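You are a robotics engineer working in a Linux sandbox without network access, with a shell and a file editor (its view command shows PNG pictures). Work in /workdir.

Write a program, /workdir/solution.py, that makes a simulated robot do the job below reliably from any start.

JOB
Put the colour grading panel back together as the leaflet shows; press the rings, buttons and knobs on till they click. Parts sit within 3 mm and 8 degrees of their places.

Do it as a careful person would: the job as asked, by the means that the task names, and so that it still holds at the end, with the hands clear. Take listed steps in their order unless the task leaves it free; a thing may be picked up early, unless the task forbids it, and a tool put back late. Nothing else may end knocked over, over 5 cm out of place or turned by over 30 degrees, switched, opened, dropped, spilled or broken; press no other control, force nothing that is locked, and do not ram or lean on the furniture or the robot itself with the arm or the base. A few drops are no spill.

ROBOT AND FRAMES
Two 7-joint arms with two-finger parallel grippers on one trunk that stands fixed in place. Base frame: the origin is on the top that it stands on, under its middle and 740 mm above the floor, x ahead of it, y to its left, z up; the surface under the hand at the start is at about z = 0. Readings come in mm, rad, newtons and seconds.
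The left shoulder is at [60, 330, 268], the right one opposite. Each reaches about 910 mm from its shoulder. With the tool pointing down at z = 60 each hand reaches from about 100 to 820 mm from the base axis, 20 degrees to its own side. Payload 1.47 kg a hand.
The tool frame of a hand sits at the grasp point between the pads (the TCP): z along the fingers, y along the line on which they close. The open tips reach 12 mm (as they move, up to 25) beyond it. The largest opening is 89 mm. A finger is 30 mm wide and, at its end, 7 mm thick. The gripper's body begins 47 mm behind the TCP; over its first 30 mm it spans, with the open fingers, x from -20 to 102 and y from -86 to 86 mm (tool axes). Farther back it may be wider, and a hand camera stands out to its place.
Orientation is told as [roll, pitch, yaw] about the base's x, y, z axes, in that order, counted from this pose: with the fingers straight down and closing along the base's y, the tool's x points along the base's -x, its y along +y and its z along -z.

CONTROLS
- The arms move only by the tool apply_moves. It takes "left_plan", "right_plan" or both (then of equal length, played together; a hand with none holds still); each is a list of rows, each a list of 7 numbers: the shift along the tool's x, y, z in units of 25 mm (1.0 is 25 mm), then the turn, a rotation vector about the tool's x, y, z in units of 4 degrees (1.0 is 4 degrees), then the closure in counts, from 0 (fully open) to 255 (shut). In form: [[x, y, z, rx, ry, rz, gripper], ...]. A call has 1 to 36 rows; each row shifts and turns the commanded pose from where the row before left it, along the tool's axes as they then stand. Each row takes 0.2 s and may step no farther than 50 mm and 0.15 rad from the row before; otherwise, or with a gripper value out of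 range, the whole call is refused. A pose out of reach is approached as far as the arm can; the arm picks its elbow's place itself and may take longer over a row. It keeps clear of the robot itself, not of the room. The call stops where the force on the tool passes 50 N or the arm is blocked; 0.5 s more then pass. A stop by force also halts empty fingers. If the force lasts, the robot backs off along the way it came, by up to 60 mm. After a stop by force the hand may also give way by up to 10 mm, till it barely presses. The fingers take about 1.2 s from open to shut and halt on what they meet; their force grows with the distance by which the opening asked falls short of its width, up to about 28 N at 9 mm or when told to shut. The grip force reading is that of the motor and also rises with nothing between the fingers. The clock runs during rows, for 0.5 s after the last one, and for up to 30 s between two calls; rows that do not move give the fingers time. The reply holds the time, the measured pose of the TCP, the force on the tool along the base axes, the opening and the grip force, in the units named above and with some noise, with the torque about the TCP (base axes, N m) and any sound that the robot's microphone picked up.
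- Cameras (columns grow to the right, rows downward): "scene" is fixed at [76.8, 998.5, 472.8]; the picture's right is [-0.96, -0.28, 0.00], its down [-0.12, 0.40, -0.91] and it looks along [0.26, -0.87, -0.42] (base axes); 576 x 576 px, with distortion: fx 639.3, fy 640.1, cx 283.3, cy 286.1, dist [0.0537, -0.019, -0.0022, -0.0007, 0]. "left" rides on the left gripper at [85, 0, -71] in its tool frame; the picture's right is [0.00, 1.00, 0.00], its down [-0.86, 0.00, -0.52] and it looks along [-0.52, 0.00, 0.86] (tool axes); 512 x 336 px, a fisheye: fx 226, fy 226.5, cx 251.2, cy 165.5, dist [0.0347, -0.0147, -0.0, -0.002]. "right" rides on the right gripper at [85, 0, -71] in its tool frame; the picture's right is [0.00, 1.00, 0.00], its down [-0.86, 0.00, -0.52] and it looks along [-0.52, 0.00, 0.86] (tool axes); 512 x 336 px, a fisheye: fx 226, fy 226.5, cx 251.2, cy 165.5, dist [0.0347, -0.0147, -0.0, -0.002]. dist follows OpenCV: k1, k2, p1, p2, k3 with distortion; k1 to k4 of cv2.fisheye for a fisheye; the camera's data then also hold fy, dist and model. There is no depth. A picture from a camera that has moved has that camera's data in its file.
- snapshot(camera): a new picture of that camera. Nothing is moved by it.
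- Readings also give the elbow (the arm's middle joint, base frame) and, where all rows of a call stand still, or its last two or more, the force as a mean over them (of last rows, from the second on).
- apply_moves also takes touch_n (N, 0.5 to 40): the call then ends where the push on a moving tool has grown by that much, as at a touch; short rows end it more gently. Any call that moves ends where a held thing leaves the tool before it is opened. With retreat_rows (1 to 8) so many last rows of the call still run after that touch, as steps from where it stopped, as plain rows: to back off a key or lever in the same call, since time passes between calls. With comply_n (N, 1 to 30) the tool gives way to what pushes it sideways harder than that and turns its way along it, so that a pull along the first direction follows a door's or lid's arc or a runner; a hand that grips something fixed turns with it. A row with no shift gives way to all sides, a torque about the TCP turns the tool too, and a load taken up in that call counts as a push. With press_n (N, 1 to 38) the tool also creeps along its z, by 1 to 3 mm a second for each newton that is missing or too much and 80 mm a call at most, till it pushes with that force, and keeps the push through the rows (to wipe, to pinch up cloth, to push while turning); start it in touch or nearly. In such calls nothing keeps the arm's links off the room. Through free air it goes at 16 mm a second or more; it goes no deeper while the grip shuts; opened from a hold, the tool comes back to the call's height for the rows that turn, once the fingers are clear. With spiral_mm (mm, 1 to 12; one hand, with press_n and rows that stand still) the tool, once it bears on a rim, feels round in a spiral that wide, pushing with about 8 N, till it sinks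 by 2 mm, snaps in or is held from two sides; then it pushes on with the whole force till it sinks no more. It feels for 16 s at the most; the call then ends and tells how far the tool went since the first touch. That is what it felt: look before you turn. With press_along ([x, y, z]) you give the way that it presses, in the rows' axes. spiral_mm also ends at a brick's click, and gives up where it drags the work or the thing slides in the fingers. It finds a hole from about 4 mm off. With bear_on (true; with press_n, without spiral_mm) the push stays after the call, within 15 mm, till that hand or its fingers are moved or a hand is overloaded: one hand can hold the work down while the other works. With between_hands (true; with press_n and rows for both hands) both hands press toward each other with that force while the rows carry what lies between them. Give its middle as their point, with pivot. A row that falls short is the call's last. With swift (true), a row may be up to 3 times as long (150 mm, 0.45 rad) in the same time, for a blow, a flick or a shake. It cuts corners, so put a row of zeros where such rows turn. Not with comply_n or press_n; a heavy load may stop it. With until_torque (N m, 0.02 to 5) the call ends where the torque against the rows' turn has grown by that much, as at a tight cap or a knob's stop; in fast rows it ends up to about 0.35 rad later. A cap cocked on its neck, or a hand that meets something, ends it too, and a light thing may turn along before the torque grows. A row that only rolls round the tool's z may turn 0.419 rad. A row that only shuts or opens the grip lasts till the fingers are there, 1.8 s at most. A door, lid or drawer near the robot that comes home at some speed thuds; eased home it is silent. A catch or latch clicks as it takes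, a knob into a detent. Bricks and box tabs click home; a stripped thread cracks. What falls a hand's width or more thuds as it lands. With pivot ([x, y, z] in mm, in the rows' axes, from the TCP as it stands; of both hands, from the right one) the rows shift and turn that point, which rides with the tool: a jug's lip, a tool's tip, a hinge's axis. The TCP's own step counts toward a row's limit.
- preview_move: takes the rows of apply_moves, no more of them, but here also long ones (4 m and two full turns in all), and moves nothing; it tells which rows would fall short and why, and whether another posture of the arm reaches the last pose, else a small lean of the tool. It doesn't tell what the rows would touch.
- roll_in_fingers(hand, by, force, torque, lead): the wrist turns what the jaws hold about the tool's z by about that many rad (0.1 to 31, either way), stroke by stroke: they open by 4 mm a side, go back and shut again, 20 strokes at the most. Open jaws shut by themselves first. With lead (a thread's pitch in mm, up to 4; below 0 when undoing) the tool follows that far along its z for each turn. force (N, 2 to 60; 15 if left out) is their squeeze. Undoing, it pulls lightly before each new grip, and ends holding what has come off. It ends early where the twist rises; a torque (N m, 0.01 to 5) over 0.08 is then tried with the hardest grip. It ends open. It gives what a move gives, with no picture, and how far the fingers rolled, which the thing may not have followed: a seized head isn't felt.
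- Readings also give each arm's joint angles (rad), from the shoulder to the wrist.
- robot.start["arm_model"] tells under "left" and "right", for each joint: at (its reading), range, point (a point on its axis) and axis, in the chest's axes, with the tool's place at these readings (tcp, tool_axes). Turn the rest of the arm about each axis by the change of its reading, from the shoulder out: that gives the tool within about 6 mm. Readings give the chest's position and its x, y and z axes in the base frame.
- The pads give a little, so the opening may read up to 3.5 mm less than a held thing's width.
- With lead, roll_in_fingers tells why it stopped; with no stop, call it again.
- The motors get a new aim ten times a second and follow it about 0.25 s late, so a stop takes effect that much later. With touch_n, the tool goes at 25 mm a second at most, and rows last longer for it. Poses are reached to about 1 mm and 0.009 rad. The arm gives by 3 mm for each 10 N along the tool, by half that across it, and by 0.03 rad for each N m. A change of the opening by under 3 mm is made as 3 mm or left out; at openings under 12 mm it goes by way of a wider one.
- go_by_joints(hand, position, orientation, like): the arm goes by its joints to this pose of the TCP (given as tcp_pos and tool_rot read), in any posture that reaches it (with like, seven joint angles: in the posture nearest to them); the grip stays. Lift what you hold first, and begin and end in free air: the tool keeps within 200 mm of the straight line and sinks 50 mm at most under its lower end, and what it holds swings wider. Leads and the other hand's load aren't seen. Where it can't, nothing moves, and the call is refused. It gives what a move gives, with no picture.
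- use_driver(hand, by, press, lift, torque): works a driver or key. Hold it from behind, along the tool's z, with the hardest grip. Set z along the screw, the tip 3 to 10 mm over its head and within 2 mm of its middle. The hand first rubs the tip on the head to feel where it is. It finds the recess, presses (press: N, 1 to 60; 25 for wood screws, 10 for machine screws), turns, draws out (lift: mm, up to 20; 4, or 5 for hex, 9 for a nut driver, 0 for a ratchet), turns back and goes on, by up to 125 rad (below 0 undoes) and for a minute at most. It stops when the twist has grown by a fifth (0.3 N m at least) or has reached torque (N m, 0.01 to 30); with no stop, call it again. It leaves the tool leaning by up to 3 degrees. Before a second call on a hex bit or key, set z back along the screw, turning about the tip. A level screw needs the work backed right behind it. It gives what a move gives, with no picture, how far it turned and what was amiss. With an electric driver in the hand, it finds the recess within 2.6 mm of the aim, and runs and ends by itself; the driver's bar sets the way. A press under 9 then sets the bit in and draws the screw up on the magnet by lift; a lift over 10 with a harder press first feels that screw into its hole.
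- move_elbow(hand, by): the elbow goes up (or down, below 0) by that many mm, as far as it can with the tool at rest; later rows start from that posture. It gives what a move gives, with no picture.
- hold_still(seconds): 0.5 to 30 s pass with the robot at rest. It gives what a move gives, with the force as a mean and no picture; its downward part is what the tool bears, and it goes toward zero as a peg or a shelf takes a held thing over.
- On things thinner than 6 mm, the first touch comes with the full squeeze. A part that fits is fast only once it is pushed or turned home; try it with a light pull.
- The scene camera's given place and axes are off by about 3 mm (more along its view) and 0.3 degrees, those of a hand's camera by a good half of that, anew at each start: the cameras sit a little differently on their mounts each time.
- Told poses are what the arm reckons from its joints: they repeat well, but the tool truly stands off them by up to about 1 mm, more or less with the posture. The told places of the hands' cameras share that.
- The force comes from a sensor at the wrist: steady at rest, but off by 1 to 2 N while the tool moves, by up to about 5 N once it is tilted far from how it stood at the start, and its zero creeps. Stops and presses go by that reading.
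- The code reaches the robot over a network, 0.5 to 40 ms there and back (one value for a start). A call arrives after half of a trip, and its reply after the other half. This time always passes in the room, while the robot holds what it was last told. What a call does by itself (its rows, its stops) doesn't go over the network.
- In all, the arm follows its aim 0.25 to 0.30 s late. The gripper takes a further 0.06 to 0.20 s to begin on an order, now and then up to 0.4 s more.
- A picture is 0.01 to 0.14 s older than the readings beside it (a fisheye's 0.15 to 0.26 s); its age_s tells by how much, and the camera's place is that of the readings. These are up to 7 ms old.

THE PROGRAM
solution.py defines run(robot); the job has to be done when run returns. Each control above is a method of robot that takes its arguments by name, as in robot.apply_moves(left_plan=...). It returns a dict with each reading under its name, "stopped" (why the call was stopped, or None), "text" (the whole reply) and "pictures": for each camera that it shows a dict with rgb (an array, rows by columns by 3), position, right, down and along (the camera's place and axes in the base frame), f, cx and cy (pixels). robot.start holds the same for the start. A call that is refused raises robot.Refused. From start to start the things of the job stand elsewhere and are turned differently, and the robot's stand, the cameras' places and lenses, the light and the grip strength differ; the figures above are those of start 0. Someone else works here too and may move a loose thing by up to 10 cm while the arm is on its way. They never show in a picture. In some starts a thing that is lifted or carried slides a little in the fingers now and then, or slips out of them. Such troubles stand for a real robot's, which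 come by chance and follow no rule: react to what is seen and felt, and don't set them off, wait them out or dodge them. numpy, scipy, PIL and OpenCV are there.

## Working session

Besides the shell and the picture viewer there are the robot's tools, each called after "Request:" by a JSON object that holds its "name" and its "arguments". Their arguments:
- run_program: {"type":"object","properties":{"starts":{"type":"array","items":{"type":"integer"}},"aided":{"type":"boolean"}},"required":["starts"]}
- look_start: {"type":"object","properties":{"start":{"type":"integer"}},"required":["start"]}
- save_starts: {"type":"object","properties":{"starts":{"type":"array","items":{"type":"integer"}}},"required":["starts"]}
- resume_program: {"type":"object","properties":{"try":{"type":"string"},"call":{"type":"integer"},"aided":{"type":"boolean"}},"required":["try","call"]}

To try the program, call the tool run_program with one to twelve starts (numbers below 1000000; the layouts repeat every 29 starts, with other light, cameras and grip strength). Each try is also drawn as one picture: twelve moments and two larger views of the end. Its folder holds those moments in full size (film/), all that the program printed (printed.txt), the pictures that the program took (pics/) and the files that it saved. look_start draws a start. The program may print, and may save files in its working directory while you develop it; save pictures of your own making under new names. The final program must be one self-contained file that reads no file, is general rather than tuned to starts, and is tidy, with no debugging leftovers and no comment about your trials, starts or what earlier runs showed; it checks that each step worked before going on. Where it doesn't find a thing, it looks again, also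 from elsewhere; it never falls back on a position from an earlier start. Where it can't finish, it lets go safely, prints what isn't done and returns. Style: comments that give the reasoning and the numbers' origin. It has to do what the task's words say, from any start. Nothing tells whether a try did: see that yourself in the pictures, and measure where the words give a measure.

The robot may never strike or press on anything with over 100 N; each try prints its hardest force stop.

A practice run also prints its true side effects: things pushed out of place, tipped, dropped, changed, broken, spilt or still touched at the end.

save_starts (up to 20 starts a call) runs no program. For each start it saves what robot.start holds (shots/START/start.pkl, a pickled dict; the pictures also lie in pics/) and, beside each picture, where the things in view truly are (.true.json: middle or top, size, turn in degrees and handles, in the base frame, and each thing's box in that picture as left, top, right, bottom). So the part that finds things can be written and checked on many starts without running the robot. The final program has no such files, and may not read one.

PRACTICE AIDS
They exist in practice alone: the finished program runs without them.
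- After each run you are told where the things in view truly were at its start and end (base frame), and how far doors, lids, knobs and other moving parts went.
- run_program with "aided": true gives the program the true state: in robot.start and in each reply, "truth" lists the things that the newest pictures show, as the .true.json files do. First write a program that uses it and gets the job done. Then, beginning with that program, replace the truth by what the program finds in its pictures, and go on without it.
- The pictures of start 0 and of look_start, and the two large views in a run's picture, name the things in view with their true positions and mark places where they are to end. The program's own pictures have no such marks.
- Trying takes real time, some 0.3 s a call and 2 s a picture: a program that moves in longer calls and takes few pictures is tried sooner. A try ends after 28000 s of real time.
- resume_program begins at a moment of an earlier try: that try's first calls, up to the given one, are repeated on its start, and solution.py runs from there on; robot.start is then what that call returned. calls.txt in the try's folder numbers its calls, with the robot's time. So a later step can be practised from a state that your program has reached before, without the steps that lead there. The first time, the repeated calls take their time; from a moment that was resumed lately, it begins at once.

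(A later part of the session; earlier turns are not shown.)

Request:
{"name": "run_program", "arguments": {"starts": [106,107,108,109,110,111,112,113,114,115,116,117]}}

```text
start 106: the program ran to its end; ended at 706 s after 485 calls; force stops 0; side effects: none; picture: runs/037_start106/film.png
truly, at the start (base frame, mm): grading panel middle [339.0, -53.0, 33.0], turned -176.0 degrees; teal trackball middle [360.0, 235.0, 33.0], turned -90.0 degrees; white trackball middle [445.0, 145.0, 33.0], turned -90.0 degrees; orange trackball middle [215.0, 130.0, 32.0], turned -152.0 degrees; trackball ring middle [270.0, 235.0, 17.0], turned -90.0 degrees; trackball ring middle [360.0, 145.0, 17.0], turned -90.0 degrees; trackball ring middle [434.0, 253.0, 17.0], turned -100.0 degrees; silver panel knob middle [484.0, -505.0, 19.0], turned -157.0 degrees; silver panel knob middle [382.0, -394.0, 19.0], turned -77.0 degrees; red panel knob middle [510.0, -398.0, 19.0], turned -25.0 degrees; green panel knob middle [173.0, -418.0, 9.0], turned -72.0 degrees; blue panel knob middle [406.0, -499.0, 19.0], turned 157.0 degrees; silver panel knob middle [458.0, -365.0, 19.0], turned -110.0 degrees; white panel button middle [297.0, -486.0, 16.0], turned -19.0 degrees; yellow panel button middle [253.0, -568.0, 6.0], turned 34.0 degrees; red panel button middle [99.0, -500.0, 6.0], turned 160.0 degrees
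truly, at the end (base frame, mm): grading panel middle [338.0, -53.0, 33.0], turned -176.0 degrees; teal trackball middle [450.0, 1.0, 42.0], turned -153.0 degrees; white trackball middle [335.0, -7.0, 42.0], turned -113.0 degrees; orange trackball middle [220.0, -14.0, 42.0], turned -105.0 degrees; trackball ring middle [220.0, -15.0, 51.0], turned -90.0 degrees; trackball ring middle [335.0, -7.0, 51.0], turned -110.0 degrees; trackball ring middle [450.0, 0.0, 51.0], turned 159.0 degrees; silver panel knob middle [427.0, -120.0, 53.0], turned -115.0 degrees; silver panel knob middle [483.0, -116.0, 53.0], turned -17.0 degrees; red panel knob middle [371.0, -123.0, 53.0], turned 15.0 degrees; green panel knob middle [315.0, -127.0, 53.0], turned -16.0 degrees; blue panel knob middle [259.0, -131.0, 53.0], turned -163.0 degrees; silver panel knob middle [203.0, -134.0, 53.0], turned -31.0 degrees; white panel button middle [451.0, -68.0, 51.0], turned 4.0 degrees; yellow panel button middle [395.0, -72.0, 51.0], turned 94.0 degrees; red panel button middle [340.0, -75.0, 51.0], turned 4.0 degrees
silver ring: the silver ring is no longer where it was
green button: the green button is no longer where it was
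The panel is put together.

start 107: the program ran to its end; ended at 648 s after 448 calls; force stops 0; side effects: none; picture: runs/037_start107/film.png
truly, at the start (base frame, mm): grading panel middle [340.0, -50.0, 33.0], turned -90.0 degrees; teal trackball middle [360.0, 285.0, 33.0], turned -90.0 degrees; white trackball middle [445.0, 195.0, 33.0], turned -90.0 degrees; orange trackball middle [254.0, 171.0, 32.0], turned -167.0 degrees; trackball ring middle [270.0, 285.0, 17.0], turned -90.0 degrees; trackball ring middle [360.0, 195.0, 17.0], turned -90.0 degrees; trackball ring middle [427.0, 305.0, 17.0], turned 85.0 degrees; silver panel knob middle [512.0, -333.0, 19.0], turned -98.0 degrees; silver panel knob middle [496.0, -375.0, 19.0], turned 114.0 degrees; red panel knob middle [381.0, -301.0, 19.0], turned -22.0 degrees; green panel knob middle [229.0, -490.0, 10.0], turned -180.0 degrees; blue panel knob middle [359.0, -451.0, 19.0], turned 101.0 degrees; silver panel knob middle [446.0, -279.0, 19.0], turned -99.0 degrees; white panel button middle [210.0, -340.0, 16.0], turned 146.0 degrees; yellow panel button middle [249.0, -427.0, 16.0], turned -12.0 degrees; red panel button middle [192.0, -459.0, 16.0], turned -40.0 degrees
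truly, at the end (base frame, mm): grading panel middle [339.0, -51.0, 33.0], turned -90.0 degrees; teal trackball middle [293.0, 64.0, 42.0], turned -127.0 degrees; white trackball middle [293.0, -51.0, 42.0], turned -111.0 degrees; orange trackball middle [294.0, -166.0, 42.0], turned -87.0 degrees; trackball ring middle [293.0, -166.0, 51.0], turned -128.0 degrees; trackball ring middle [292.0, 64.0, 51.0], turned -131.0 degrees; trackball ring middle [293.0, -51.0, 51.0], turned 25.0 degrees; silver panel knob middle [411.0, -190.0, 53.0], turned -40.0 degrees; silver panel knob middle [410.0, 34.0, 53.0], turned 174.0 degrees; red panel knob middle [411.0, -22.0, 53.0], turned 18.0 degrees; green panel knob middle [411.0, -78.0, 53.0], turned -104.0 degrees; blue panel knob middle [411.0, -134.0, 53.0], turned -19.0 degrees; silver panel knob middle [410.0, 90.0, 53.0], turned 120.0 degrees; white panel button middle [361.0, -162.0, 51.0], turned -180.0 degrees; yellow panel button middle [360.0, 6.0, 51.0], turned 90.0 degrees; red panel button middle [361.0, -50.0, 51.0], turned 1.0 degrees
The panel is put together.

start 108: the program ran to its end; ended at 724 s after 489 calls; force stops 0; side effects: none; picture: runs/037_start108/film.png
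truly, at the start (base frame, mm): grading panel middle [338.0, 2.0, 33.0], turned -90.0 degrees; teal trackball middle [359.0, 337.0, 33.0], turned -90.0 degrees; white trackball middle [444.0, 247.0, 33.0], turned -90.0 degrees; orange trackball middle [235.0, 227.0, 32.0], turned -86.0 degrees; trackball ring middle [282.0, 332.0, 17.0], turned 138.0 degrees; trackball ring middle [359.0, 247.0, 17.0], turned -90.0 degrees; trackball ring middle [449.0, 337.0, 17.0], turned -90.0 degrees; silver panel knob middle [484.0, -387.0, 19.0], turned -58.0 degrees; silver panel knob middle [390.0, -222.0, 19.0], turned 93.0 degrees; red panel knob middle [552.0, -267.0, 10.0], turned 91.0 degrees; green panel knob middle [210.0, -396.0, 19.0], turned 58.0 degrees; blue panel knob middle [435.0, -310.0, 19.0], turned -171.0 degrees; silver panel knob middle [350.0, -390.0, 19.0], turned 2.0 degrees; white panel button middle [119.0, -243.0, 6.0], turned -50.0 degrees; yellow panel button middle [228.0, -308.0, 16.0], turned -73.0 degrees; red panel button middle [249.0, -391.0, 16.0], turned -57.0 degrees
truly, at the end (base frame, mm): grading panel middle [337.0, 0.0, 33.0], turned -91.0 degrees; teal trackball middle [292.0, 116.0, 42.0], turned -132.0 degrees; white trackball middle [291.0, 1.0, 42.0], turned -129.0 degrees; orange trackball middle [290.0, -115.0, 42.0], turned -6.0 degrees; trackball ring middle [291.0, 1.0, 51.0], turned 58.0 degrees; trackball ring middle [292.0, 116.0, 51.0], turned -129.0 degrees; trackball ring middle [290.0, -114.0, 51.0], turned -153.0 degrees; silver panel knob middle [410.0, 84.0, 53.0], turned 2.0 degrees; silver panel knob middle [408.0, -140.0, 53.0], turned 134.0 degrees; red panel knob middle [410.0, 28.0, 53.0], turned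 -162.0 degrees; green panel knob middle [409.0, -28.0, 53.0], turned 149.0 degrees; blue panel knob middle [409.0, -84.0, 53.0], turned -131.0 degrees; silver panel knob middle [411.0, 140.0, 53.0], turned 22.0 degrees; white panel button middle [358.0, -112.0, 51.0], turned -1.0 degrees; yellow panel button middle [360.0, 56.0, 51.0], turned -1.0 degrees; red panel button middle [359.0, 0.0, 51.0], turned -90.0 degrees
The panel is put together.

start 109: the program ran to its end; ended at 702 s after 484 calls; force stops 0; side effects: none; picture: runs/037_start109/film.png
truly, at the start (base frame, mm): grading panel middle [340.0, 50.0, 33.0], turned -90.0 degrees; teal trackball middle [194.0, 263.0, 32.0], turned 98.0 degrees; white trackball middle [445.0, 295.0, 33.0], turned -90.0 degrees; orange trackball middle [191.0, 117.0, 32.0], turned 115.0 degrees; trackball ring middle [270.0, 385.0, 17.0], turned -90.0 degrees; trackball ring middle [360.0, 295.0, 17.0], turned -90.0 degrees; trackball ring middle [438.0, 385.0, 17.0], turned 82.0 degrees; silver panel knob middle [340.0, -367.0, 19.0], turned -146.0 degrees; silver panel knob middle [502.0, -194.0, 19.0], turned 21.0 degrees; red panel knob middle [414.0, -204.0, 19.0], turned -33.0 degrees; green panel knob middle [174.0, -288.0, 9.0], turned -60.0 degrees; blue panel knob middle [456.0, -173.0, 19.0], turned 114.0 degrees; silver panel knob middle [405.0, -302.0, 19.0], turned 145.0 degrees; white panel button middle [204.0, -151.0, 16.0], turned -35.0 degrees; yellow panel button middle [286.0, -252.0, 16.0], turned 82.0 degrees; red panel button middle [222.0, -366.0, 16.0], turned -146.0 degrees
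truly, at the end (base frame, mm): grading panel middle [338.0, 47.0, 33.0], turned -91.0 degrees; teal trackball middle [294.0, 163.0, 42.0], turned 73.0 degrees; white trackball middle [293.0, 48.0, 42.0], turned -156.0 degrees; orange trackball middle [291.0, -68.0, 42.0], turned -65.0 degrees; trackball ring middle [291.0, -67.0, 51.0], turned -149.0 degrees; trackball ring middle [294.0, 163.0, 51.0], turned -172.0 degrees; trackball ring middle [292.0, 48.0, 51.0], turned 0.0 degrees; silver panel knob middle [412.0, 130.0, 53.0], turned -46.0 degrees; silver panel knob middle [408.0, -94.0, 53.0], turned 59.0 degrees; red panel knob middle [411.0, 74.0, 53.0], turned 28.0 degrees; green panel knob middle [410.0, 18.0, 53.0], turned -7.0 degrees; blue panel knob middle [409.0, -38.0, 53.0], turned -126.0 degrees; silver panel knob middle [412.0, 186.0, 53.0], turned -116.0 degrees; white panel button middle [362.0, 159.0, 51.0], turned 179.0 degrees; yellow panel button middle [361.0, 103.0, 51.0], turned 89.0 degrees; red panel button middle [360.0, 47.0, 51.0], turned -91.0 degrees
silver knob: the silver knob has slipped out of the fingers
The panel is put together.

start 110: the program ran to its end; ended at 737 s after 490 calls; force stops 0; side effects: none; picture: runs/037_start110/film.png
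truly, at the start (base frame, mm): grading panel middle [340.0, 0.0, 33.0], turned -90.0 degrees; teal trackball middle [360.0, 335.0, 33.0], turned -90.0 degrees; white trackball middle [445.0, 245.0, 33.0], turned -90.0 degrees; orange trackball middle [211.0, 220.0, 32.0], turned -15.0 degrees; trackball ring middle [270.0, 335.0, 17.0], turned -90.0 degrees; trackball ring middle [360.0, 245.0, 17.0], turned -90.0 degrees; trackball ring middle [450.0, 335.0, 17.0], turned -90.0 degrees; silver panel knob middle [351.0, -400.0, 19.0], turned -37.0 degrees; silver panel knob middle [397.0, -355.0, 19.0], turned 9.0 degrees; red panel knob middle [495.0, -246.0, 19.0], turned -26.0 degrees; green panel knob middle [312.0, -390.0, 19.0], turned 6.0 degrees; blue panel knob middle [461.0, -376.0, 19.0], turned 1.0 degrees; silver panel knob middle [553.0, -338.0, 10.0], turned -95.0 degrees; white panel button middle [274.0, -457.0, 6.0], turned 125.0 degrees; yellow panel button middle [202.0, -310.0, 16.0], turned -26.0 degrees; red panel button middle [218.0, -362.0, 16.0], turned 38.0 degrees
truly, at the end (base frame, mm): grading panel middle [338.0, -2.0, 33.0], turned -91.0 degrees; teal trackball middle [293.0, 114.0, 42.0], turned -150.0 degrees; white trackball middle [293.0, -1.0, 42.0], turned -90.0 degrees; orange trackball middle [290.0, -117.0, 42.0], turned 1.0 degrees; trackball ring middle [292.0, -2.0, 51.0], turned -171.0 degrees; trackball ring middle [293.0, 113.0, 51.0], turned -130.0 degrees; trackball ring middle [291.0, -117.0, 51.0], turned -152.0 degrees; silver panel knob middle [411.0, 81.0, 53.0], turned 81.0 degrees; silver panel knob middle [411.0, 137.0, 53.0], turned -151.0 degrees; red panel knob middle [410.0, 25.0, 53.0], turned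 34.0 degrees; green panel knob middle [410.0, -31.0, 53.0], turned 85.0 degrees; blue panel knob middle [409.0, -87.0, 53.0], turned 61.0 degrees; silver panel knob middle [409.0, -143.0, 53.0], turned 10.0 degrees; white panel button middle [361.0, 110.0, 51.0], turned 180.0 degrees; yellow panel button middle [361.0, 54.0, 51.0], turned 89.0 degrees; red panel button middle [360.0, -2.0, 51.0], turned -1.0 degrees
silver knob: the silver knob is no longer where it was
The panel is put together.

start 111: the program ran to its end; ended at 691 s after 483 calls; force stops 0; side effects: none; picture: runs/037_start111/film.png
truly, at the start (base frame, mm): grading panel middle [340.0, 100.0, 33.0], turned -90.0 degrees; teal trackball middle [360.0, 435.0, 33.0], turned -90.0 degrees; white trackball middle [445.0, 345.0, 33.0], turned -90.0 degrees; orange trackball middle [192.0, 264.0, 32.0], turned 160.0 degrees; trackball ring middle [270.0, 435.0, 17.0], turned -90.0 degrees; trackball ring middle [360.0, 345.0, 17.0], turned -90.0 degrees; trackball ring middle [457.0, 454.0, 17.0], turned 21.0 degrees; silver panel knob middle [466.0, -308.0, 19.0], turned 128.0 degrees; silver panel knob middle [496.0, -126.0, 19.0], turned 149.0 degrees; red panel knob middle [383.0, -137.0, 19.0], turned 41.0 degrees; green panel knob middle [297.0, -179.0, 19.0], turned -55.0 degrees; blue panel knob middle [508.0, -172.0, 19.0], turned 140.0 degrees; silver panel knob middle [385.0, -187.0, 19.0], turned 92.0 degrees; white panel button middle [251.0, -291.0, 16.0], turned -127.0 degrees; yellow panel button middle [82.0, -146.0, 6.0], turned -150.0 degrees; red panel button middle [309.0, -329.0, 12.0], turned -120.0 degrees
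truly, at the end (base frame, mm): grading panel middle [340.0, 99.0, 33.0], turned -90.0 degrees; teal trackball middle [294.0, 215.0, 42.0], turned -130.0 degrees; white trackball middle [294.0, 100.0, 42.0], turned -70.0 degrees; orange trackball middle [294.0, -16.0, 42.0], turned 136.0 degrees; trackball ring middle [294.0, 100.0, 51.0], turned 150.0 degrees; trackball ring middle [294.0, 215.0, 51.0], turned -130.0 degrees; trackball ring middle [293.0, -15.0, 51.0], turned 20.0 degrees; silver panel knob middle [411.0, -41.0, 53.0], turned -172.0 degrees; silver panel knob middle [412.0, 239.0, 53.0], turned -51.0 degrees; red panel knob middle [412.0, 127.0, 53.0], turned 81.0 degrees; green panel knob middle [412.0, 71.0, 53.0], turned -35.0 degrees; blue panel knob middle [411.0, 15.0, 53.0], turned -160.0 degrees; silver panel knob middle [412.0, 183.0, 53.0], turned 131.0 degrees; white panel button middle [362.0, 211.0, 51.0], turned 180.0 degrees; yellow panel button middle [362.0, 155.0, 51.0], turned 180.0 degrees; red panel button middle [362.0, 99.0, 51.0], turned 0.0 degrees
The panel is put together.

start 112: the program ran to its end; ended at 821 s after 555 calls; force stops 0; side effects: none; picture: runs/037_start112/film.png
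truly, at the start (base frame, mm): grading panel middle [411.0, 83.0, 33.0], turned -90.0 degrees; teal trackball middle [211.0, 245.0, 32.0], turned 63.0 degrees; white trackball middle [445.0, 345.0, 33.0], turned -90.0 degrees; orange trackball middle [236.0, 328.0, 32.0], turned -137.0 degrees; trackball ring middle [270.0, 435.0, 17.0], turned -90.0 degrees; trackball ring middle [360.0, 345.0, 17.0], turned -90.0 degrees; trackball ring middle [420.0, 428.0, 17.0], turned -170.0 degrees; silver panel knob middle [438.0, -236.0, 19.0], turned -164.0 degrees; silver panel knob middle [514.0, -254.0, 19.0], turned -11.0 degrees; red panel knob middle [543.0, -172.0, 10.0], turned 91.0 degrees; green panel knob middle [313.0, -300.0, 19.0], turned 132.0 degrees; blue panel knob middle [461.0, -146.0, 19.0], turned 125.0 degrees; silver panel knob middle [521.0, -291.0, 19.0], turned 99.0 degrees; white panel button middle [204.0, -279.0, 16.0], turned 69.0 degrees; yellow panel button middle [247.0, -212.0, 16.0], turned -40.0 degrees; red panel button middle [193.0, -240.0, 16.0], turned 106.0 degrees
truly, at the end (base frame, mm): grading panel middle [408.0, 81.0, 33.0], turned -91.0 degrees; teal trackball middle [364.0, 197.0, 42.0], turned 41.0 degrees; white trackball middle [363.0, 82.0, 42.0], turned -72.0 degrees; orange trackball middle [361.0, -33.0, 42.0], turned 176.0 degrees; trackball ring middle [362.0, 82.0, 51.0], turned 169.0 degrees; trackball ring middle [364.0, 197.0, 51.0], turned -130.0 degrees; trackball ring middle [360.0, -33.0, 51.0], turned 145.0 degrees; silver panel knob middle [482.0, 220.0, 53.0], turned -171.0 degrees; silver panel knob middle [481.0, 164.0, 53.0], turned 70.0 degrees; red panel knob middle [480.0, 108.0, 53.0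], turned 19.0 degrees; green panel knob middle [480.0, 52.0, 53.0], turned -28.0 degrees; blue panel knob middle [479.0, -4.0, 53.0], turned 165.0 degrees; silver panel knob middle [478.0, -60.0, 53.0], turned 160.0 degrees; white panel button middle [428.0, -31.0, 51.0], turned 89.0 degrees; yellow panel button middle [431.0, 137.0, 51.0], turned 0.0 degrees; red panel button middle [430.0, 81.0, 51.0], turned 179.0 degrees
red button: the red button has slipped out of the fingers
green button: the green button wasn't between the fingers
The panel is put together.

start 113: the program ran to its end; ended at 814 s after 538 calls; force stops 0; side effects: none; picture: runs/037_start113/film.png
truly, at the start (base frame, mm): grading panel middle [340.0, 0.0, 33.0], turned -90.0 degrees; teal trackball middle [360.0, 335.0, 33.0], turned -90.0 degrees; white trackball middle [445.0, 245.0, 33.0], turned -90.0 degrees; orange trackball middle [222.0, 216.0, 32.0], turned 157.0 degrees; trackball ring middle [270.0, 335.0, 17.0], turned -90.0 degrees; trackball ring middle [360.0, 245.0, 17.0], turned -90.0 degrees; trackball ring middle [450.0, 335.0, 17.0], turned -90.0 degrees; silver panel knob middle [545.0, -267.0, 10.0], turned -90.0 degrees; silver panel knob middle [345.0, -439.0, 10.0], turned 0.0 degrees; red panel knob middle [342.0, -247.0, 19.0], turned 75.0 degrees; green panel knob middle [160.0, -395.0, 9.0], turned 92.0 degrees; blue panel knob middle [494.0, -296.0, 19.0], turned 178.0 degrees; silver panel knob middle [424.0, -347.0, 19.0], turned -96.0 degrees; white panel button middle [199.0, -353.0, 16.0], turned -133.0 degrees; yellow panel button middle [156.0, -262.0, 6.0], turned -57.0 degrees; red panel button middle [301.0, -431.0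, 10.0], turned 179.0 degrees
truly, at the end (base frame, mm): grading panel middle [336.0, -2.0, 33.0], turned -91.0 degrees; teal trackball middle [292.0, 115.0, 42.0], turned -131.0 degrees; white trackball middle [290.0, -1.0, 42.0], turned -131.0 degrees; orange trackball middle [289.0, -115.0, 42.0], turned -124.0 degrees; trackball ring middle [288.0, -116.0, 51.0], turned -14.0 degrees; trackball ring middle [292.0, 114.0, 51.0], turned -130.0 degrees; trackball ring middle [290.0, -1.0, 51.0], turned -130.0 degrees; silver panel knob middle [406.0, -143.0, 53.0], turned -18.0 degrees; silver panel knob middle [409.0, 81.0, 53.0], turned 171.0 degrees; red panel knob middle [408.0, 25.0, 53.0], turned -65.0 degrees; green panel knob middle [408.0, -31.0, 53.0], turned -174.0 degrees; blue panel knob middle [407.0, -87.0, 53.0], turned -123.0 degrees; silver panel knob middle [410.0, 137.0, 53.0], turned 82.0 degrees; white panel button middle [356.0, -114.0, 51.0], turned -91.0 degrees; yellow panel button middle [359.0, 54.0, 51.0], turned -1.0 degrees; red panel button middle [358.0, -2.0, 51.0], turned -92.0 degrees
The panel is put together.

start 114: the program ran to its end; ended at 644 s after 440 calls; force stops 0; side effects: none; picture: runs/037_start114/film.png
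truly, at the start (base frame, mm): grading panel middle [340.0, 200.0, 33.0], turned -90.0 degrees; teal trackball middle [225.0, 433.0, 32.0], turned 105.0 degrees; white trackball middle [445.0, 445.0, 33.0], turned -90.0 degrees; orange trackball middle [195.0, 308.0, 32.0], turned -95.0 degrees; trackball ring middle [270.0, 535.0, 17.0], turned -90.0 degrees; trackball ring middle [360.0, 445.0, 17.0], turned -90.0 degrees; trackball ring middle [454.0, 547.0, 17.0], turned -162.0 degrees; silver panel knob middle [367.0, -174.0, 19.0], turned 148.0 degrees; silver panel knob middle [491.0, -116.0, 19.0], turned 140.0 degrees; red panel knob middle [330.0, -6.0, 19.0], turned 159.0 degrees; green panel knob middle [178.0, -57.0, 9.0], turned 83.0 degrees; blue panel knob middle [445.0, -23.0, 19.0], turned -127.0 degrees; silver panel knob middle [523.0, -76.0, 19.0], turned -164.0 degrees; white panel button middle [72.0, -105.0, 6.0], turned 142.0 degrees; yellow panel button middle [161.0, -218.0, 6.0], turned 109.0 degrees; red panel button middle [292.0, -149.0, 16.0], turned 61.0 degrees
truly, at the end (base frame, mm): grading panel middle [339.0, 198.0, 33.0], turned -90.0 degrees; teal trackball middle [294.0, 313.0, 42.0], turned 125.0 degrees; white trackball middle [294.0, 199.0, 42.0], turned -110.0 degrees; orange trackball middle [292.0, 83.0, 42.0], turned -137.0 degrees; trackball ring middle [292.0, 84.0, 51.0], turned -92.0 degrees; trackball ring middle [294.0, 314.0, 51.0], turned -110.0 degrees; trackball ring middle [293.0, 199.0, 51.0], turned 138.0 degrees; silver panel knob middle [412.0, 282.0, 53.0], turned -155.0 degrees; silver panel knob middle [412.0, 338.0, 53.0], turned 158.0 degrees; red panel knob middle [411.0, 226.0, 53.0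], turned 99.0 degrees; green panel knob middle [411.0, 170.0, 53.0], turned -179.0 degrees; blue panel knob middle [411.0, 114.0, 53.0], turned -107.0 degrees; silver panel knob middle [410.0, 58.0, 53.0], turned -104.0 degrees; white panel button middle [360.0, 86.0, 51.0], turned 90.0 degrees; yellow panel button middle [362.0, 254.0, 51.0], turned 89.0 degrees; red panel button middle [361.0, 198.0, 51.0], turned 89.0 degrees
The panel is put together.

start 115: the program ran to its end; ended at 687 s after 458 calls; force stops 0; side effects: none; picture: runs/037_start115/film.png
truly, at the start (base frame, mm): grading panel middle [340.0, 100.0, 33.0], turned -90.0 degrees; teal trackball middle [360.0, 435.0, 33.0], turned -90.0 degrees; white trackball middle [445.0, 345.0, 33.0], turned -90.0 degrees; orange trackball middle [197.0, 303.0, 32.0], turned -73.0 degrees; trackball ring middle [270.0, 435.0, 17.0], turned -90.0 degrees; trackball ring middle [360.0, 345.0, 17.0], turned -90.0 degrees; trackball ring middle [450.0, 435.0, 17.0], turned -90.0 degrees; silver panel knob middle [388.0, -252.0, 19.0], turned -37.0 degrees; silver panel knob middle [475.0, -315.0, 19.0], turned -151.0 degrees; red panel knob middle [522.0, -140.0, 19.0], turned -102.0 degrees; green panel knob middle [210.0, -197.0, 19.0], turned -99.0 degrees; blue panel knob middle [419.0, -292.0, 19.0], turned 78.0 degrees; silver panel knob middle [354.0, -314.0, 19.0], turned 75.0 degrees; white panel button middle [214.0, -263.0, 16.0], turned 89.0 degrees; yellow panel button middle [256.0, -366.0, 6.0], turned 139.0 degrees; red panel button middle [103.0, -218.0, 6.0], turned -22.0 degrees
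truly, at the end (base frame, mm): grading panel middle [338.0, 98.0, 33.0], turned -91.0 degrees; teal trackball middle [293.0, 214.0, 42.0], turned -131.0 degrees; white trackball middle [292.0, 98.0, 42.0], turned -70.0 degrees; orange trackball middle [290.0, -16.0, 42.0], turned -98.0 degrees; trackball ring middle [292.0, 98.0, 51.0], turned -30.0 degrees; trackball ring middle [294.0, 213.0, 51.0], turned -131.0 degrees; trackball ring middle [291.0, -17.0, 51.0], turned -152.0 degrees; silver panel knob middle [412.0, 237.0, 53.0], turned 122.0 degrees; silver panel knob middle [408.0, -43.0, 53.0], turned -91.0 degrees; red panel knob middle [410.0, 125.0, 53.0], turned -63.0 degrees; green panel knob middle [410.0, 69.0, 53.0], turned -99.0 degrees; blue panel knob middle [409.0, 13.0, 53.0], turned 119.0 degrees; silver panel knob middle [411.0, 181.0, 53.0], turned 134.0 degrees; white panel button middle [362.0, 209.0, 51.0], turned -1.0 degrees; yellow panel button middle [361.0, 153.0, 51.0], turned 179.0 degrees; red panel button middle [360.0, 97.0, 51.0], turned -1.0 degrees
The panel is put together.

start 116: the program ran to its end; ended at 790 s after 519 calls; force stops 0; side effects: none; picture: runs/037_start116/film.png
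truly, at the start (base frame, mm): grading panel middle [340.0, 200.0, 33.0], turned -90.0 degrees; teal trackball middle [190.0, 347.0, 32.0], turned -169.0 degrees; white trackball middle [445.0, 445.0, 33.0], turned -90.0 degrees; orange trackball middle [196.0, 252.0, 32.0], turned 94.0 degrees; trackball ring middle [285.0, 518.0, 17.0], turned 96.0 degrees; trackball ring middle [360.0, 445.0, 17.0], turned -90.0 degrees; trackball ring middle [450.0, 535.0, 17.0], turned -90.0 degrees; silver panel knob middle [387.0, -156.0, 19.0], turned -28.0 degrees; silver panel knob middle [523.0, -129.0, 19.0], turned -106.0 degrees; red panel knob middle [540.0, -92.0, 10.0], turned 87.0 degrees; green panel knob middle [167.0, -15.0, 10.0], turned 87.0 degrees; blue panel knob middle [378.0, -99.0, 19.0], turned 25.0 degrees; silver panel knob middle [394.0, -202.0, 19.0], turned -29.0 degrees; white panel button middle [219.0, -53.0, 16.0], turned 97.0 degrees; yellow panel button middle [274.0, -32.0, 16.0], turned 7.0 degrees; red panel button middle [138.0, -194.0, 6.0], turned -82.0 degrees
truly, at the end (base frame, mm): grading panel middle [339.0, 198.0, 33.0], turned -90.0 degrees; teal trackball middle [294.0, 314.0, 42.0], turned 173.0 degrees; white trackball middle [293.0, 199.0, 42.0], turned -110.0 degrees; orange trackball middle [292.0, 83.0, 42.0], turned 112.0 degrees; trackball ring middle [293.0, 198.0, 51.0], turned 96.0 degrees; trackball ring middle [293.0, 313.0, 51.0], turned -151.0 degrees; trackball ring middle [292.0, 83.0, 51.0], turned -91.0 degrees; silver panel knob middle [412.0, 338.0, 53.0], turned 172.0 degrees; silver panel knob middle [411.0, 282.0, 53.0], turned -107.0 degrees; red panel knob middle [411.0, 226.0, 53.0], turned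 14.0 degrees; green panel knob middle [411.0, 170.0, 53.0], turned 31.0 degrees; blue panel knob middle [410.0, 114.0, 53.0], turned 46.0 degrees; silver panel knob middle [410.0, 58.0, 53.0], turned 31.0 degrees; white panel button middle [361.0, 310.0, 51.0], turned 180.0 degrees; yellow panel button middle [361.0, 254.0, 51.0], turned 90.0 degrees; red panel button middle [361.0, 198.0, 51.0], turned -90.0 degrees
The panel is put together.

start 117: the program ran to its end; ended at 960 s after 631 calls; force stops 0; side effects: none; picture: runs/037_start117/film.png
truly, at the start (base frame, mm): grading panel middle [340.0, 0.0, 33.0], turned -90.0 degrees; teal trackball middle [190.0, 162.0, 32.0], turned 7.0 degrees; white trackball middle [445.0, 245.0, 33.0], turned -90.0 degrees; orange trackball middle [275.0, 245.0, 33.0], turned -90.0 degrees; trackball ring middle [270.0, 335.0, 17.0], turned -90.0 degrees; trackball ring middle [360.0, 245.0, 17.0], turned -90.0 degrees; trackball ring middle [450.0, 351.0, 17.0], turned 170.0 degrees; silver panel knob middle [407.0, -326.0, 19.0], turned 65.0 degrees; silver panel knob middle [363.0, -339.0, 19.0], turned 165.0 degrees; red panel knob middle [488.0, -330.0, 19.0], turned -32.0 degrees; green panel knob middle [158.0, -397.0, 9.0], turned -131.0 degrees; blue panel knob middle [516.0, -240.0, 19.0], turned -36.0 degrees; silver panel knob middle [515.0, -381.0, 19.0], turned -30.0 degrees; white panel button middle [314.0, -219.0, 16.0], turned 21.0 degrees; yellow panel button middle [300.0, -404.0, 16.0], turned -107.0 degrees; red panel button middle [207.0, -344.0, 16.0], turned -175.0 degrees
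truly, at the end (base frame, mm): grading panel middle [339.0, -2.0, 33.0], turned -90.0 degrees; teal trackball middle [294.0, 114.0, 42.0], turned -28.0 degrees; white trackball middle [293.0, -1.0, 42.0], turned -131.0 degrees; orange trackball middle [293.0, -117.0, 42.0], turned 10.0 degrees; trackball ring middle [294.0, 113.0, 51.0], turned -9.0 degrees; trackball ring middle [293.0, -2.0, 51.0], turned -131.0 degrees; trackball ring middle [292.0, -117.0, 51.0], turned 147.0 degrees; silver panel knob middle [410.0, -143.0, 53.0], turned 124.0 degrees; silver panel knob middle [412.0, 137.0, 53.0], turned 144.0 degrees; red panel knob middle [411.0, 25.0, 53.0], turned -153.0 degrees; green panel knob middle [411.0, -31.0, 53.0], turned -20.0 degrees; blue panel knob middle [410.0, -87.0, 53.0], turned 175.0 degrees; silver panel knob middle [412.0, 81.0, 53.0], turned 9.0 degrees; white panel button middle [362.0, 110.0, 51.0], turned 0.0 degrees; yellow panel button middle [362.0, 54.0, 51.0], turned 180.0 degrees; red panel button middle [361.0, -2.0, 51.0], turned 180.0 degrees
silver ring: the silver ring has slipped out of the fingers
silver ring: the silver ring has slipped out of the fingers
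white button: the white button has slipped out of the fingers
white button: the white button wasn't between the fingers
blue knob: the blue knob has slipped out of the fingers
The panel is put together.
```

```bash
cd /workdir && python3 x/ends.py 037 && ls -la v/a.png && cat x/ends.py | head -50
```

```text
-rw-r--r-- 1 agent agent 1806495 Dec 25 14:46 v/a.png
"""Top-down picture of the panel at the end of each try of a run, from its last hand pictures."""
import sys, glob, json, cv2, numpy as np
src=''.join(open(f).read() for f in sorted(glob.glob('/workdir/src/[a-z]_*.py'))); exec(src)
sys.path.insert(0,'/workdir'); from mont import mont
run=sys.argv[1]; ims=[]; labs=[]
def load(f):
    j=json.load(open(f[:-4]+'.json')); j['rgb']=cv2.imread(f)[...,::-1]
    ax=np.array([j['right'],j['down'],j['along']],float)
    local=np.array([[0,1,0],[-0.86,0,-0.52],[-0.52,0,0.86]]); local=unit(local)
    tool=ax.T@local
    return View(j,np.array(j['position'])-tool@CAMERA,tool,89.0,Camera())
for d in sorted(glob.glob(f'/workdir/runs/{run}_start*')):
    fs=[f for f in sorted(glob.glob(d+'/pics/*.png'),key=lambda f:int(f.split('/')[-1].split('_')[0])) if 'scene' not in f]
    views=[]
    for f in fs[::-1]:
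        v=load(f)
        if v.tcp[2]<120: break
        views.append(v)
    p=find_panel(views) or rough_panels(views)[0]
    pts=grid(p.place((-185,110),12),-p.axes()[:,1]*0.9,p.axes()[:,0]*0.9,245,411)
    img=np.zeros(pts.shape,np.float32); best=np.zeros(pts.shape[:2])
    for v in views:
        c,s=v.sample(pts); q=v.sharpness(pts)*s; b=q>best; img[b]=c[b]; best[b]=q[b]
    img=np.ascontiguousarray(img[...,::-1].clip(0,255).astype(np.uint8))
    for k in ('ring','button','knob'):
        for u,v in SEATS[k]:
            cv2.circle(img,(round((u+185)/0.9),round((110-v)/0.9)),round((SIZE[k][0]+6)/0.9),(255,0,255),1)
    ims.append(img); labs.append(d.split('_')[-1])
mont(ims,3,'/workdir/v/a.png',1.0,labs)
```

View /workdir/v/a.png

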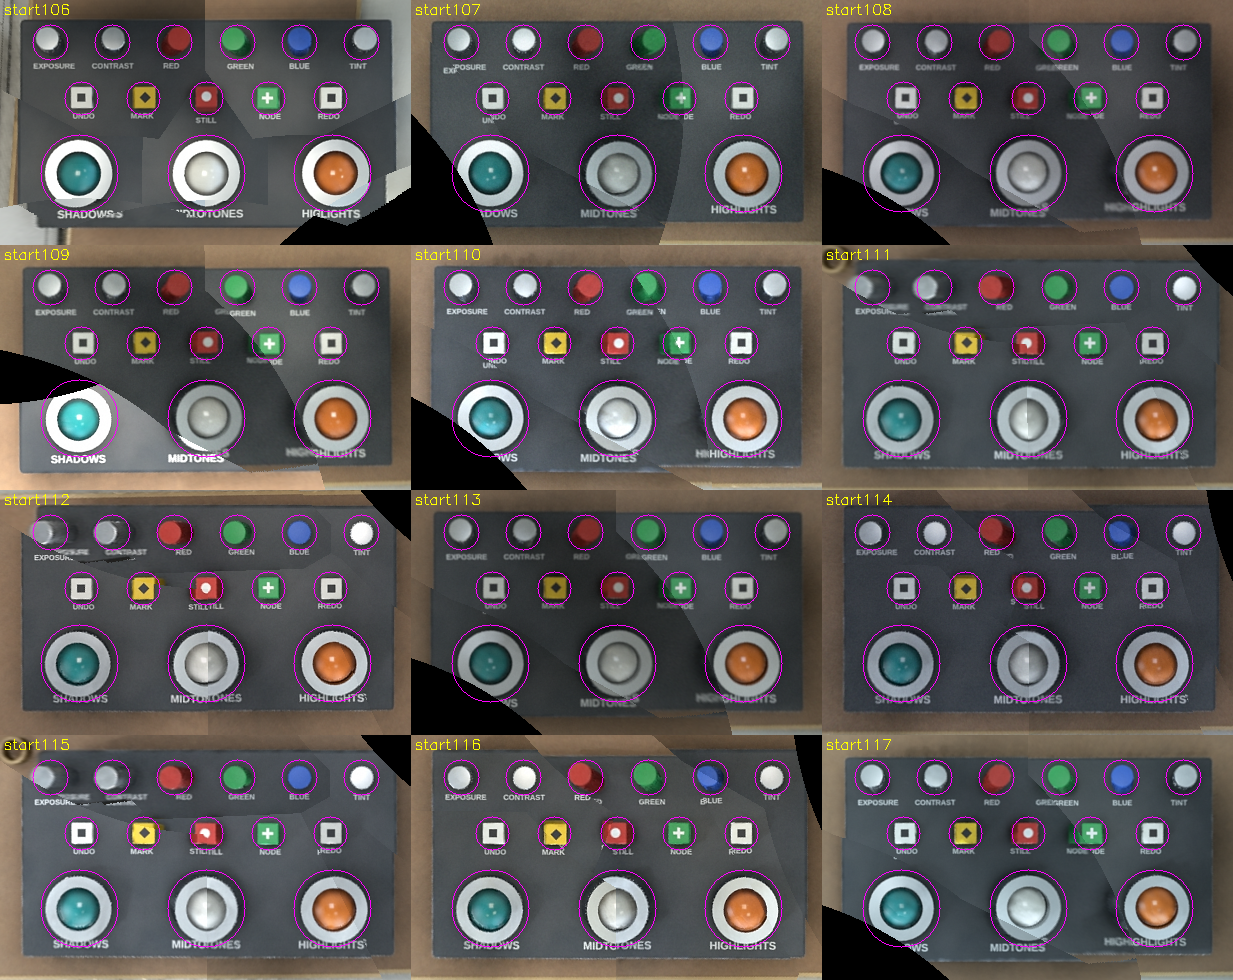

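```bash
cd /workdir && sed -n 1,420p solution.py
```

```text
"""Puts the colour grading panel together: balls, rings, buttons, knobs, in the leaflet's order.

Lengths are in mm, angles in rad, forces in N; places are in the base frame unless said otherwise.
"""
import contextlib
import functools
import heapq
import itertools
from dataclasses import dataclass, field

import cv2
import numpy as np
from numpy.lib.stride_tricks import sliding_window_view
from scipy.optimize import least_squares
from scipy.spatial.transform import Rotation

# ---------------------------------------------------------------- the things of the job
# Sizes were measured on the things themselves, by touch and by triangulation.
MAT_TOP = 10.3
MAT_HALF = np.array([170.0, 420.0])
PANEL_TOP = MAT_TOP + 34.0
PANEL_HALF = np.array([175.0, 100.0])

# Half width, half height of each kind of part.
SIZE = {"ball": (22.0, 22.0), "ring": (29.0, 6.5), "button": (9.5, 6.0), "knob": (10.0, 8.5)}
RING_BORE = 19.3
# The height of a part's middle when it is home. Before the click it rests 1.5 mm higher.
SEATED = {"ball": 42.0, "ring": 50.8, "button": 50.6, "knob": 52.8}
# Radius and top of what takes it: the collar round a well, a square stem, a shaft.
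POSTS = {"ring": (25.5, 50.3), "button": (5.7, 51.0), "knob": (3.0, 55.0)}
# How far the finger tips reach past its middle: far enough to hold it, and still clear of the panel.
GRIP_DEPTH = {"ball": 4.5, "ring": 2.5, "button": 2.5, "knob": 3.0}

# The leaflet's steps 2 to 5, in its order: the kit's parts of each kind, and their seats (u, v) in
# the panel's frame. u runs the way the labels read, v from the wells toward the knobs.
KIT = {"ball": ["teal", "white", "orange"],
       "ring": ["silver"] * 3,
       "button": ["white", "yellow", "red", "green", "white"],
       "knob": ["silver", "silver", "red", "green", "blue", "silver"]}
SEATS = {"ball": [(114.0 * i, -46.0) for i in (-1, 0, 1)],
         "ring": [(114.0 * i, -46.0) for i in (-1, 0, 1)],
         "button": [(56.0 * i, 22.0) for i in range(-2, 3)],
         "knob": [(56.0 * i - 140, 72.0) for i in range(6)]}
HUES = {"red": 0, "orange": 22, "yellow": 49, "green": 138, "teal": 182, "blue": 224}     # degrees

# The printed labels are flat and sharp, so they are the panel's landmarks:
# middle of the ink (u, v), half length, half height.
LABELS = np.array([
    [-139.9, 53.2, 20.0, 2.6], [-84.3, 53.2, 20.0, 2.6], [-28.4, 53.2, 7.7, 2.6],
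    [27.9, 53.2, 13.0, 2.6], [83.4, 53.0, 9.8, 2.6], [139.7, 53.4, 8.3, 2.6],
    [-111.7, 5.2, 10.5, 2.6], [-56.6, 5.2, 11.0, 2.6], [-0.9, 5.2, 10.0, 2.6],
    [55.7, 5.2, 10.5, 2.6], [111.6, 5.3, 10.5, 2.6],
    [-113.9, -84.6, 27.0, 3.7], [-0.4, -84.6, 27.0, 3.7], [114.3, -84.6, 32.0, 3.7]])

BASES = {"left": np.array([60.0, 330.0]), "right": np.array([60.0, -330.0])}
UP = np.array([0.0, 0.0, 1.0])
DOWN = np.diag([-1.0, 1.0, -1.0])      # the tool's axes at roll = pitch = yaw = 0


# ---------------------------------------------------------------- geometry
def norm(v):
    return np.linalg.norm(v, axis=-1)


def unit(v):
    return v / np.maximum(norm(v), 1e-9)[..., None]


def wrap(angle):
    return (angle + np.pi) % (2 * np.pi) - np.pi


def heading(v):
    return np.arctan2(v[1], v[0])


def level(angle):
    """The horizontal unit vector of this heading."""
    return np.array([np.cos(angle), np.sin(angle), 0.0])


def turn(rotvec):
    return cv2.Rodrigues(np.asarray(rotvec, float))[0]


def rotvec(axes):
    return Rotation.from_matrix(axes).as_rotvec()


def swing(a, b):
    """The rotation vector of the shortest turn that takes the unit vector a to b."""
    axis = np.cross(a, b)
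    return unit(axis) * np.arctan2(norm(axis), a @ b)


def at_height(xy, z):
    xy = np.asarray(xy, float)[..., :2]
    return np.concatenate([xy, np.broadcast_to(z, xy.shape[:-1])[..., None]], -1)


def corners(low, high):
    return np.array(list(itertools.product(*zip(low, high))), float)


def beyond(excess):
    """The signed distance to a box, from how far a point exceeds it along each of its axes."""
    return norm(np.maximum(excess, 0)) + np.minimum(excess.max(-1), 0)


@dataclass
class Pose:
    """Where the tool is: its TCP and its axes (columns)."""
    point: np.ndarray
    axes: np.ndarray

    def shifted(self, by):
        return Pose(self.point + by, self.axes)

    def back(self, mm):
        """The same, drawn back along the fingers."""
        return self.shifted(-mm * self.axes[:, 2])

    def place(self, local):
        return self.point + local @ self.axes.T

    def holds(self, part):
        """This part, in the tool's frame."""
        return part.moved((part.middle - self.point) @ self.axes, self.axes.T @ part.axes)

    def carries(self, held):
        """A part given in the tool's frame, in the base frame."""
        return held.moved(self.place(held.middle), self.axes @ held.axes)


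def attitude(yaw, lean=np.zeros(3)):
    """The tool's axes when turned by yaw and then leant by a level rotation vector.
    At yaw 0 the camera is on the tool's side toward -x."""
    return turn(lean) @ turn(UP * yaw) @ DOWN


def yaw_and_lean(axes):
    lean = swing(-UP, axes[:, 2])
    return heading(-(turn(-lean) @ axes)[:, 0]), lean


@dataclass
class Plate:
    """A level rectangle: the mat or the panel."""
    middle: np.ndarray
    yaw: float
    half: np.ndarray
    top: float

    def axes(self):
        return turn(UP * self.yaw)

    def place(self, uv, above=0.0):
        return at_height(self.middle + np.asarray(uv) @ self.axes()[:2, :2].T, self.top + above)

    def local(self, points):
        return (points[..., :2] - self.middle) @ self.axes()[:2, :2]

    def outside(self, points):
        """How far outside the outline these points lie (below 0: inside)."""
        return beyond(np.abs(self.local(points)) - self.half)

    def distance(self, points):
        return beyond(np.stack([self.outside(points), points[..., 2] - self.top], -1))


@dataclass(eq=False)
class Part:
    """A loose part. The third column of its axes points out of its top."""
    kind: str
    colour: str
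    middle: np.ndarray
    axes: np.ndarray
    score: float = 0.0        # how well its edges fit the pictures
    share: float = 0.0        # the same, as a share of what perfect edges would give
    lead: float = 0.0         # by how much it beats the best of the quite different poses
    views: list = field(default_factory=list)
    promise: float = 0.0      # how much it looked like a part in the survey
    examined: bool = False    # it has been seen from close by
    doubtful: bool = False    # it didn't show in a close view of its neighbour

    def tilt(self):
        return np.arccos(np.clip(self.axes[2, 2], -1, 1))

    def moved(self, middle, axes):
        return Part(self.kind, self.colour, middle, axes)

    def distance(self, points):
        """How far these points are from the part (below 0: inside)."""
        wide, high = SIZE[self.kind]
        q = np.abs((points - self.middle) @ self.axes)
        if self.kind == "ball":
            return norm(q) - wide
        across = q[..., :2] if self.kind == "button" else norm(q[..., :2])[..., None]
        return beyond(np.concatenate([across - wide, q[..., 2:] - high], -1))


def reach_along(kind, axes, direction):
    """How far a part with these axes reaches from its middle in this direction."""
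    wide, high = SIZE[kind]
    x, y, z = np.moveaxis(np.abs(direction @ axes), -1, 0)
    if kind == "ball":
        return wide + 0 * z
    return high * z + wide * (x + y if kind == "button" else np.hypot(x, y))


def hull_points(part):
    wide, high = SIZE[part.kind]
    if part.kind == "button":
        points = corners([-wide, -wide, -high], [wide, wide, high])
    else:
        rim = np.array([level(a) for a in np.arange(16) * np.pi / 8]) * wide
        rows = [(np.cos(a), np.sin(a)) for a in np.linspace(-1.3, 1.3, 5)] if part.kind == "ball" else [(1, -1), (1, 1)]
        points = np.vstack([rim * r + UP * high * z for r, z in rows])
    return part.middle + points @ part.axes.T


# ---------------------------------------------------------------- the gripper's shape
def tip_reach(opening):
    """How far the finger tips reach beyond the TCP: they swing on 55 mm links (12 to 25 mm)."""
    return np.sqrt(55.0 ** 2 - (opening / 2 - 9) ** 2) - 29.8


def finger_boxes(opening):
    """Boxes (low, high) in tool axes round the pad, its backing and the links of both fingers."""
    tip, y = tip_reach(opening), opening / 2
    one = [([-15, y, tip - 42], [15, y + 7, tip]),
           ([-9, y + 7, tip - 42], [9, y + 13, tip - 6]),
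           ([-13, y - 2, tip - 56], [13, y + 22, tip - 38]),
           ([-13, min(y, 20), -95], [13, y + 42, tip - 52])]
    return one + [([a[0], -b[1], a[2]], [b[0], -a[1], b[2]]) for a, b in one]


def box_points(low, high, spacing):
    counts = np.ceil(np.subtract(high, low) / spacing).astype(int) + 1
    return np.array(list(itertools.product(*(np.linspace(*side) for side in zip(low, high, counts)))))


CAMERA = np.array([85.0, 0.0, -71.0])
WRIST = 270.0      # from the TCP back to the wrist's joints
# The gripper's body, the boxes of the camera and the cable on it, and the arm up to the wrist.
BODY = np.vstack([box_points([-20, -55, -77], [21, 55, -47], 30), box_points([75, -22, -95], [108, 22, -64], 22),
                  box_points([30, -15, -125], [75, 15, -80], 45), box_points([-62, -25, -117], [-45, 25, -80], 25),
                  [level(a) * (41 if z > -150 else 55) + UP * z
                   for a in np.arange(12) * np.pi / 6 for z in (-77, -120, -170, -220, -WRIST)]])


@functools.lru_cache(maxsize=None)
def gripper_points(opening):
    """Points all over the gripper, in tool axes. Along the fingers' edges they are only 2 mm apart,
    or the mat's rim could come between them."""
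    spacings = [[(5, 7, 11), (30, 7, 2)], [(9, 7, 12), (18, 7, 3)], [26], [45]] * 2
    return np.vstack([BODY] + [box_points(*box, spacing) for box, some in zip(finger_boxes(opening), spacings)
                               for spacing in some])


# ---------------------------------------------------------------- pictures
class Camera:
    """What is learnt about a hand's camera during the run; all its pictures share it."""

    def __init__(self):
        self.mount = np.zeros(6)               # shift and turn off its told place, in its own axes
        self.gains = np.ones(3, np.float32)    # takes out its colour cast

    def balance(self, views):
        """The table is grey, and it is the largest bright thing in sight."""
        points = Chart(10.0, 0.0).points
        colours = []
        for view in views:
            seen_colours, seen = view.sample(points)
            colours.append(seen_colours[seen & (view.steepness(points) > 0.55)])
        colours = np.vstack(colours)
        least = colours.min(1)
        table = np.median(colours[(least > np.percentile(least, 70)) & (least <= np.percentile(least, 95))], 0)
        self.gains *= table.mean() / table


class View:
    """One picture of a hand's fisheye camera, with the tool's pose at that moment."""

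    def __init__(self, picture, tcp, tool, opening, camera):
        self.rgb = np.asarray(picture["rgb"]).astype(np.float32)
        self.tcp, self.tool, self.opening, self.camera = tcp, tool, opening, camera
        self.told = np.array(picture["position"], float)
        u, _, vt = np.linalg.svd(np.array([picture["right"], picture["down"], picture["along"]], float))
        self.told_axes = u @ vt
        self.focal = np.array([picture["f"], picture.get("fy", picture["f"])], float)
        self.centre = np.array([picture["cx"], picture["cy"]], float)
        self.dist = np.asarray(picture.get("dist", np.zeros(4)), float)[:4]
        self.clear = self._clear_pixels()

    @property
    def eye(self):
        return self.told + self.camera.mount[:3] @ self.told_axes

    def project(self, points):
        q = (points - self.eye) @ (self.told_axes.T @ turn(self.camera.mount[3:]))
        radius = np.hypot(q[..., 0], q[..., 1]) + 1e-9
        angle = np.minimum(np.arctan2(radius, q[..., 2]), 1.5)
        bent = angle * np.polyval(np.r_[self.dist[::-1], 1], angle ** 2)
        return q[..., :2] * (bent / radius)[..., None] * self.focal + self.centre

    def paint_out(self, mask, points):
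        """Blanks the outline of these points in a mask of the picture's size."""
        cv2.fillConvexPoly(mask, cv2.convexHull(np.rint(self.project(points)).astype(np.int32)), 0)

    def _clear_pixels(self):
        """1 where the picture shows the room, not the lens's rim or the gripper."""
        rows, columns = np.indices(self.rgb.shape[:2])
        mask = (np.hypot(columns - self.centre[0], rows - self.centre[1]) < 1.08 * self.focal[0]).astype(np.uint8)
        for low, high in finger_boxes(self.opening) + [([-20, -55, -65], [21, 55, -46])]:
            self.paint_out(mask, self.tcp + corners(low, high) @ self.tool.T)
        mask[[0, -1]] = 0
        return mask

    def sample(self, points, mask=None):
        """The colours seen at a grid of points, and which of them are in clear sight."""
        px = self.project(points).astype(np.float32)
        seen = cv2.remap(self.clear if mask is None else mask, px[..., 0], px[..., 1], cv2.INTER_NEAREST)
        colours = cv2.remap(self.rgb, px[..., 0], px[..., 1], cv2.INTER_CUBIC, borderMode=cv2.BORDER_REPLICATE)
        return np.clip(colours, 0, 255) * self.camera.gains, seen > 0

    def steepness(self, points):
        """The cosine of the angle between the line of sight and the vertical."""
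        return unit(self.eye - points)[..., 2]

    def sharpness(self, points):
        """Pixels per mm on a level surface at these points."""
        return self.focal[0] * self.steepness(points) / norm(self.eye - points)


def grid(origin, first, second, rows, columns):
    return origin + np.arange(rows)[:, None, None] * first + np.arange(columns)[None, :, None] * second


class Chart:
    """The table within the arms' reach, as seen from above: rows run along x, columns along y."""
    LOW = np.array([-60.0, -780.0])
    HIGH = np.array([720.0, 780.0])

    def __init__(self, step, z):
        self.step = step
        rows, columns = ((self.HIGH - self.LOW) / step).astype(int)
        self.points = grid(at_height(self.LOW, z), level(0) * step, level(np.pi / 2) * step, rows, columns)

    def mosaic(self, views):
        """Each spot from the view that shows it best."""
        image = np.zeros(self.points.shape, np.float32)
        best = np.zeros(self.points.shape[:2])
        for view in views:
            colours, seen = view.sample(self.points)
            quality = view.sharpness(self.points) * seen
            better = quality > np.maximum(best, 0.15)
            image[better], best[better] = colours[better], quality[better]
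        return image, best > 0


def hue_and_saturation(rgb):
    hsv = cv2.cvtColor(np.asarray(rgb, np.float32).reshape(-1, 1, 3), cv2.COLOR_RGB2HSV).reshape(np.shape(rgb))
    return hsv[..., 0], hsv[..., 1]


def warmth(rgb):
    """Log of red over blue: about 0.5 on the brown mat and its rim, about 0 on anything grey."""
    return np.log((rgb[..., 0] + 8) / (rgb[..., 2] + 8))


# ---------------------------------------------------------------- the mat
def find_mat(views):
    """The mat's place, or None. It tells how high a part lies and where a finger has room."""
    chart = Chart(8.0, MAT_TOP)
    image, seen = chart.mosaic(views)
    lit = seen & (image.mean(-1) > 0.4 * np.percentile(image.mean(-1)[seen], 80))
    brown = (np.clip(warmth(image) / 0.1 - 2, -1, 1) * lit).astype(np.float32)
    cells = (np.moveaxis(np.indices((125, 125)), 0, -1) - 62) * chart.step
    found = []
    for yaw in np.radians(np.arange(-90, 90, 3)):
        outside = Plate(np.zeros(2), yaw, MAT_HALF, MAT_TOP).outside(cells)
        outline = -np.sign(outside) * (np.abs(outside) < 40)
        score = cv2.filter2D(brown, -1, (outline / np.abs(outline).sum()).astype(np.float32),
                             borderType=cv2.BORDER_CONSTANT)
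        best = np.unravel_index(score.argmax(), score.shape)
        found.append((score[best], Plate(chart.points[best][:2], yaw, MAT_HALF, MAT_TOP)))
    score, mat = max(found, key=lambda f: f[0])
    if score < 0.4:
        return None
    for span in (25, 8):
        mat = fit_mat_edges(mat, views, span)
    return mat


def fit_mat_edges(mat, views, span):
    """Fits the outline to where brown turns grey; the bright table bleeds 1.5 mm into the pale rim.
    Only views from over the mat count for an edge: from outside, its side would be taken for its top."""
    offsets = np.arange(-span, span + 0.1, 0.5)
    found = []
    for axis, sign in itertools.product((0, 1), (-1, 1)):
        outward, along = np.eye(2)[axis] * sign, np.eye(2)[1 - axis]
        stations = np.arange(20 - mat.half[1 - axis], mat.half[1 - axis] - 19, 15)
        points = mat.place(stations[:, None, None] * along + (mat.half[axis] + offsets)[:, None] * outward)
        for view in views:
            if mat.local(view.eye) @ outward > mat.half[axis] + 5:
                continue
            colours, seen = view.sample(points)
            profile = cv2.GaussianBlur(colours[..., 0] - colours[..., 2], (9, 1), 2)
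            fall = (profile[:, :-4] - profile[:, 4:]) / (colours.mean(-1).min(1, keepdims=True) + 8)
            for i, j in enumerate(fall.argmax(1)):
                if seen[i].all() and fall[i, j] > 0.08 and view.sharpness(points[i, j]) > 0.4:
                    found.append((*points[i, j + 2, :2], *outward))
    if len(found) < 10:
        return mat
    found = np.array(found)

    def gaps(x):
        local = Plate(x[:2], x[2], mat.half, mat.top).local(found[:, :2])
        return np.r_[(local * found[:, 2:]).sum(1) - np.abs(found[:, 2:]) @ mat.half + 1.5, (x[:2] - mat.middle) / 50]
```

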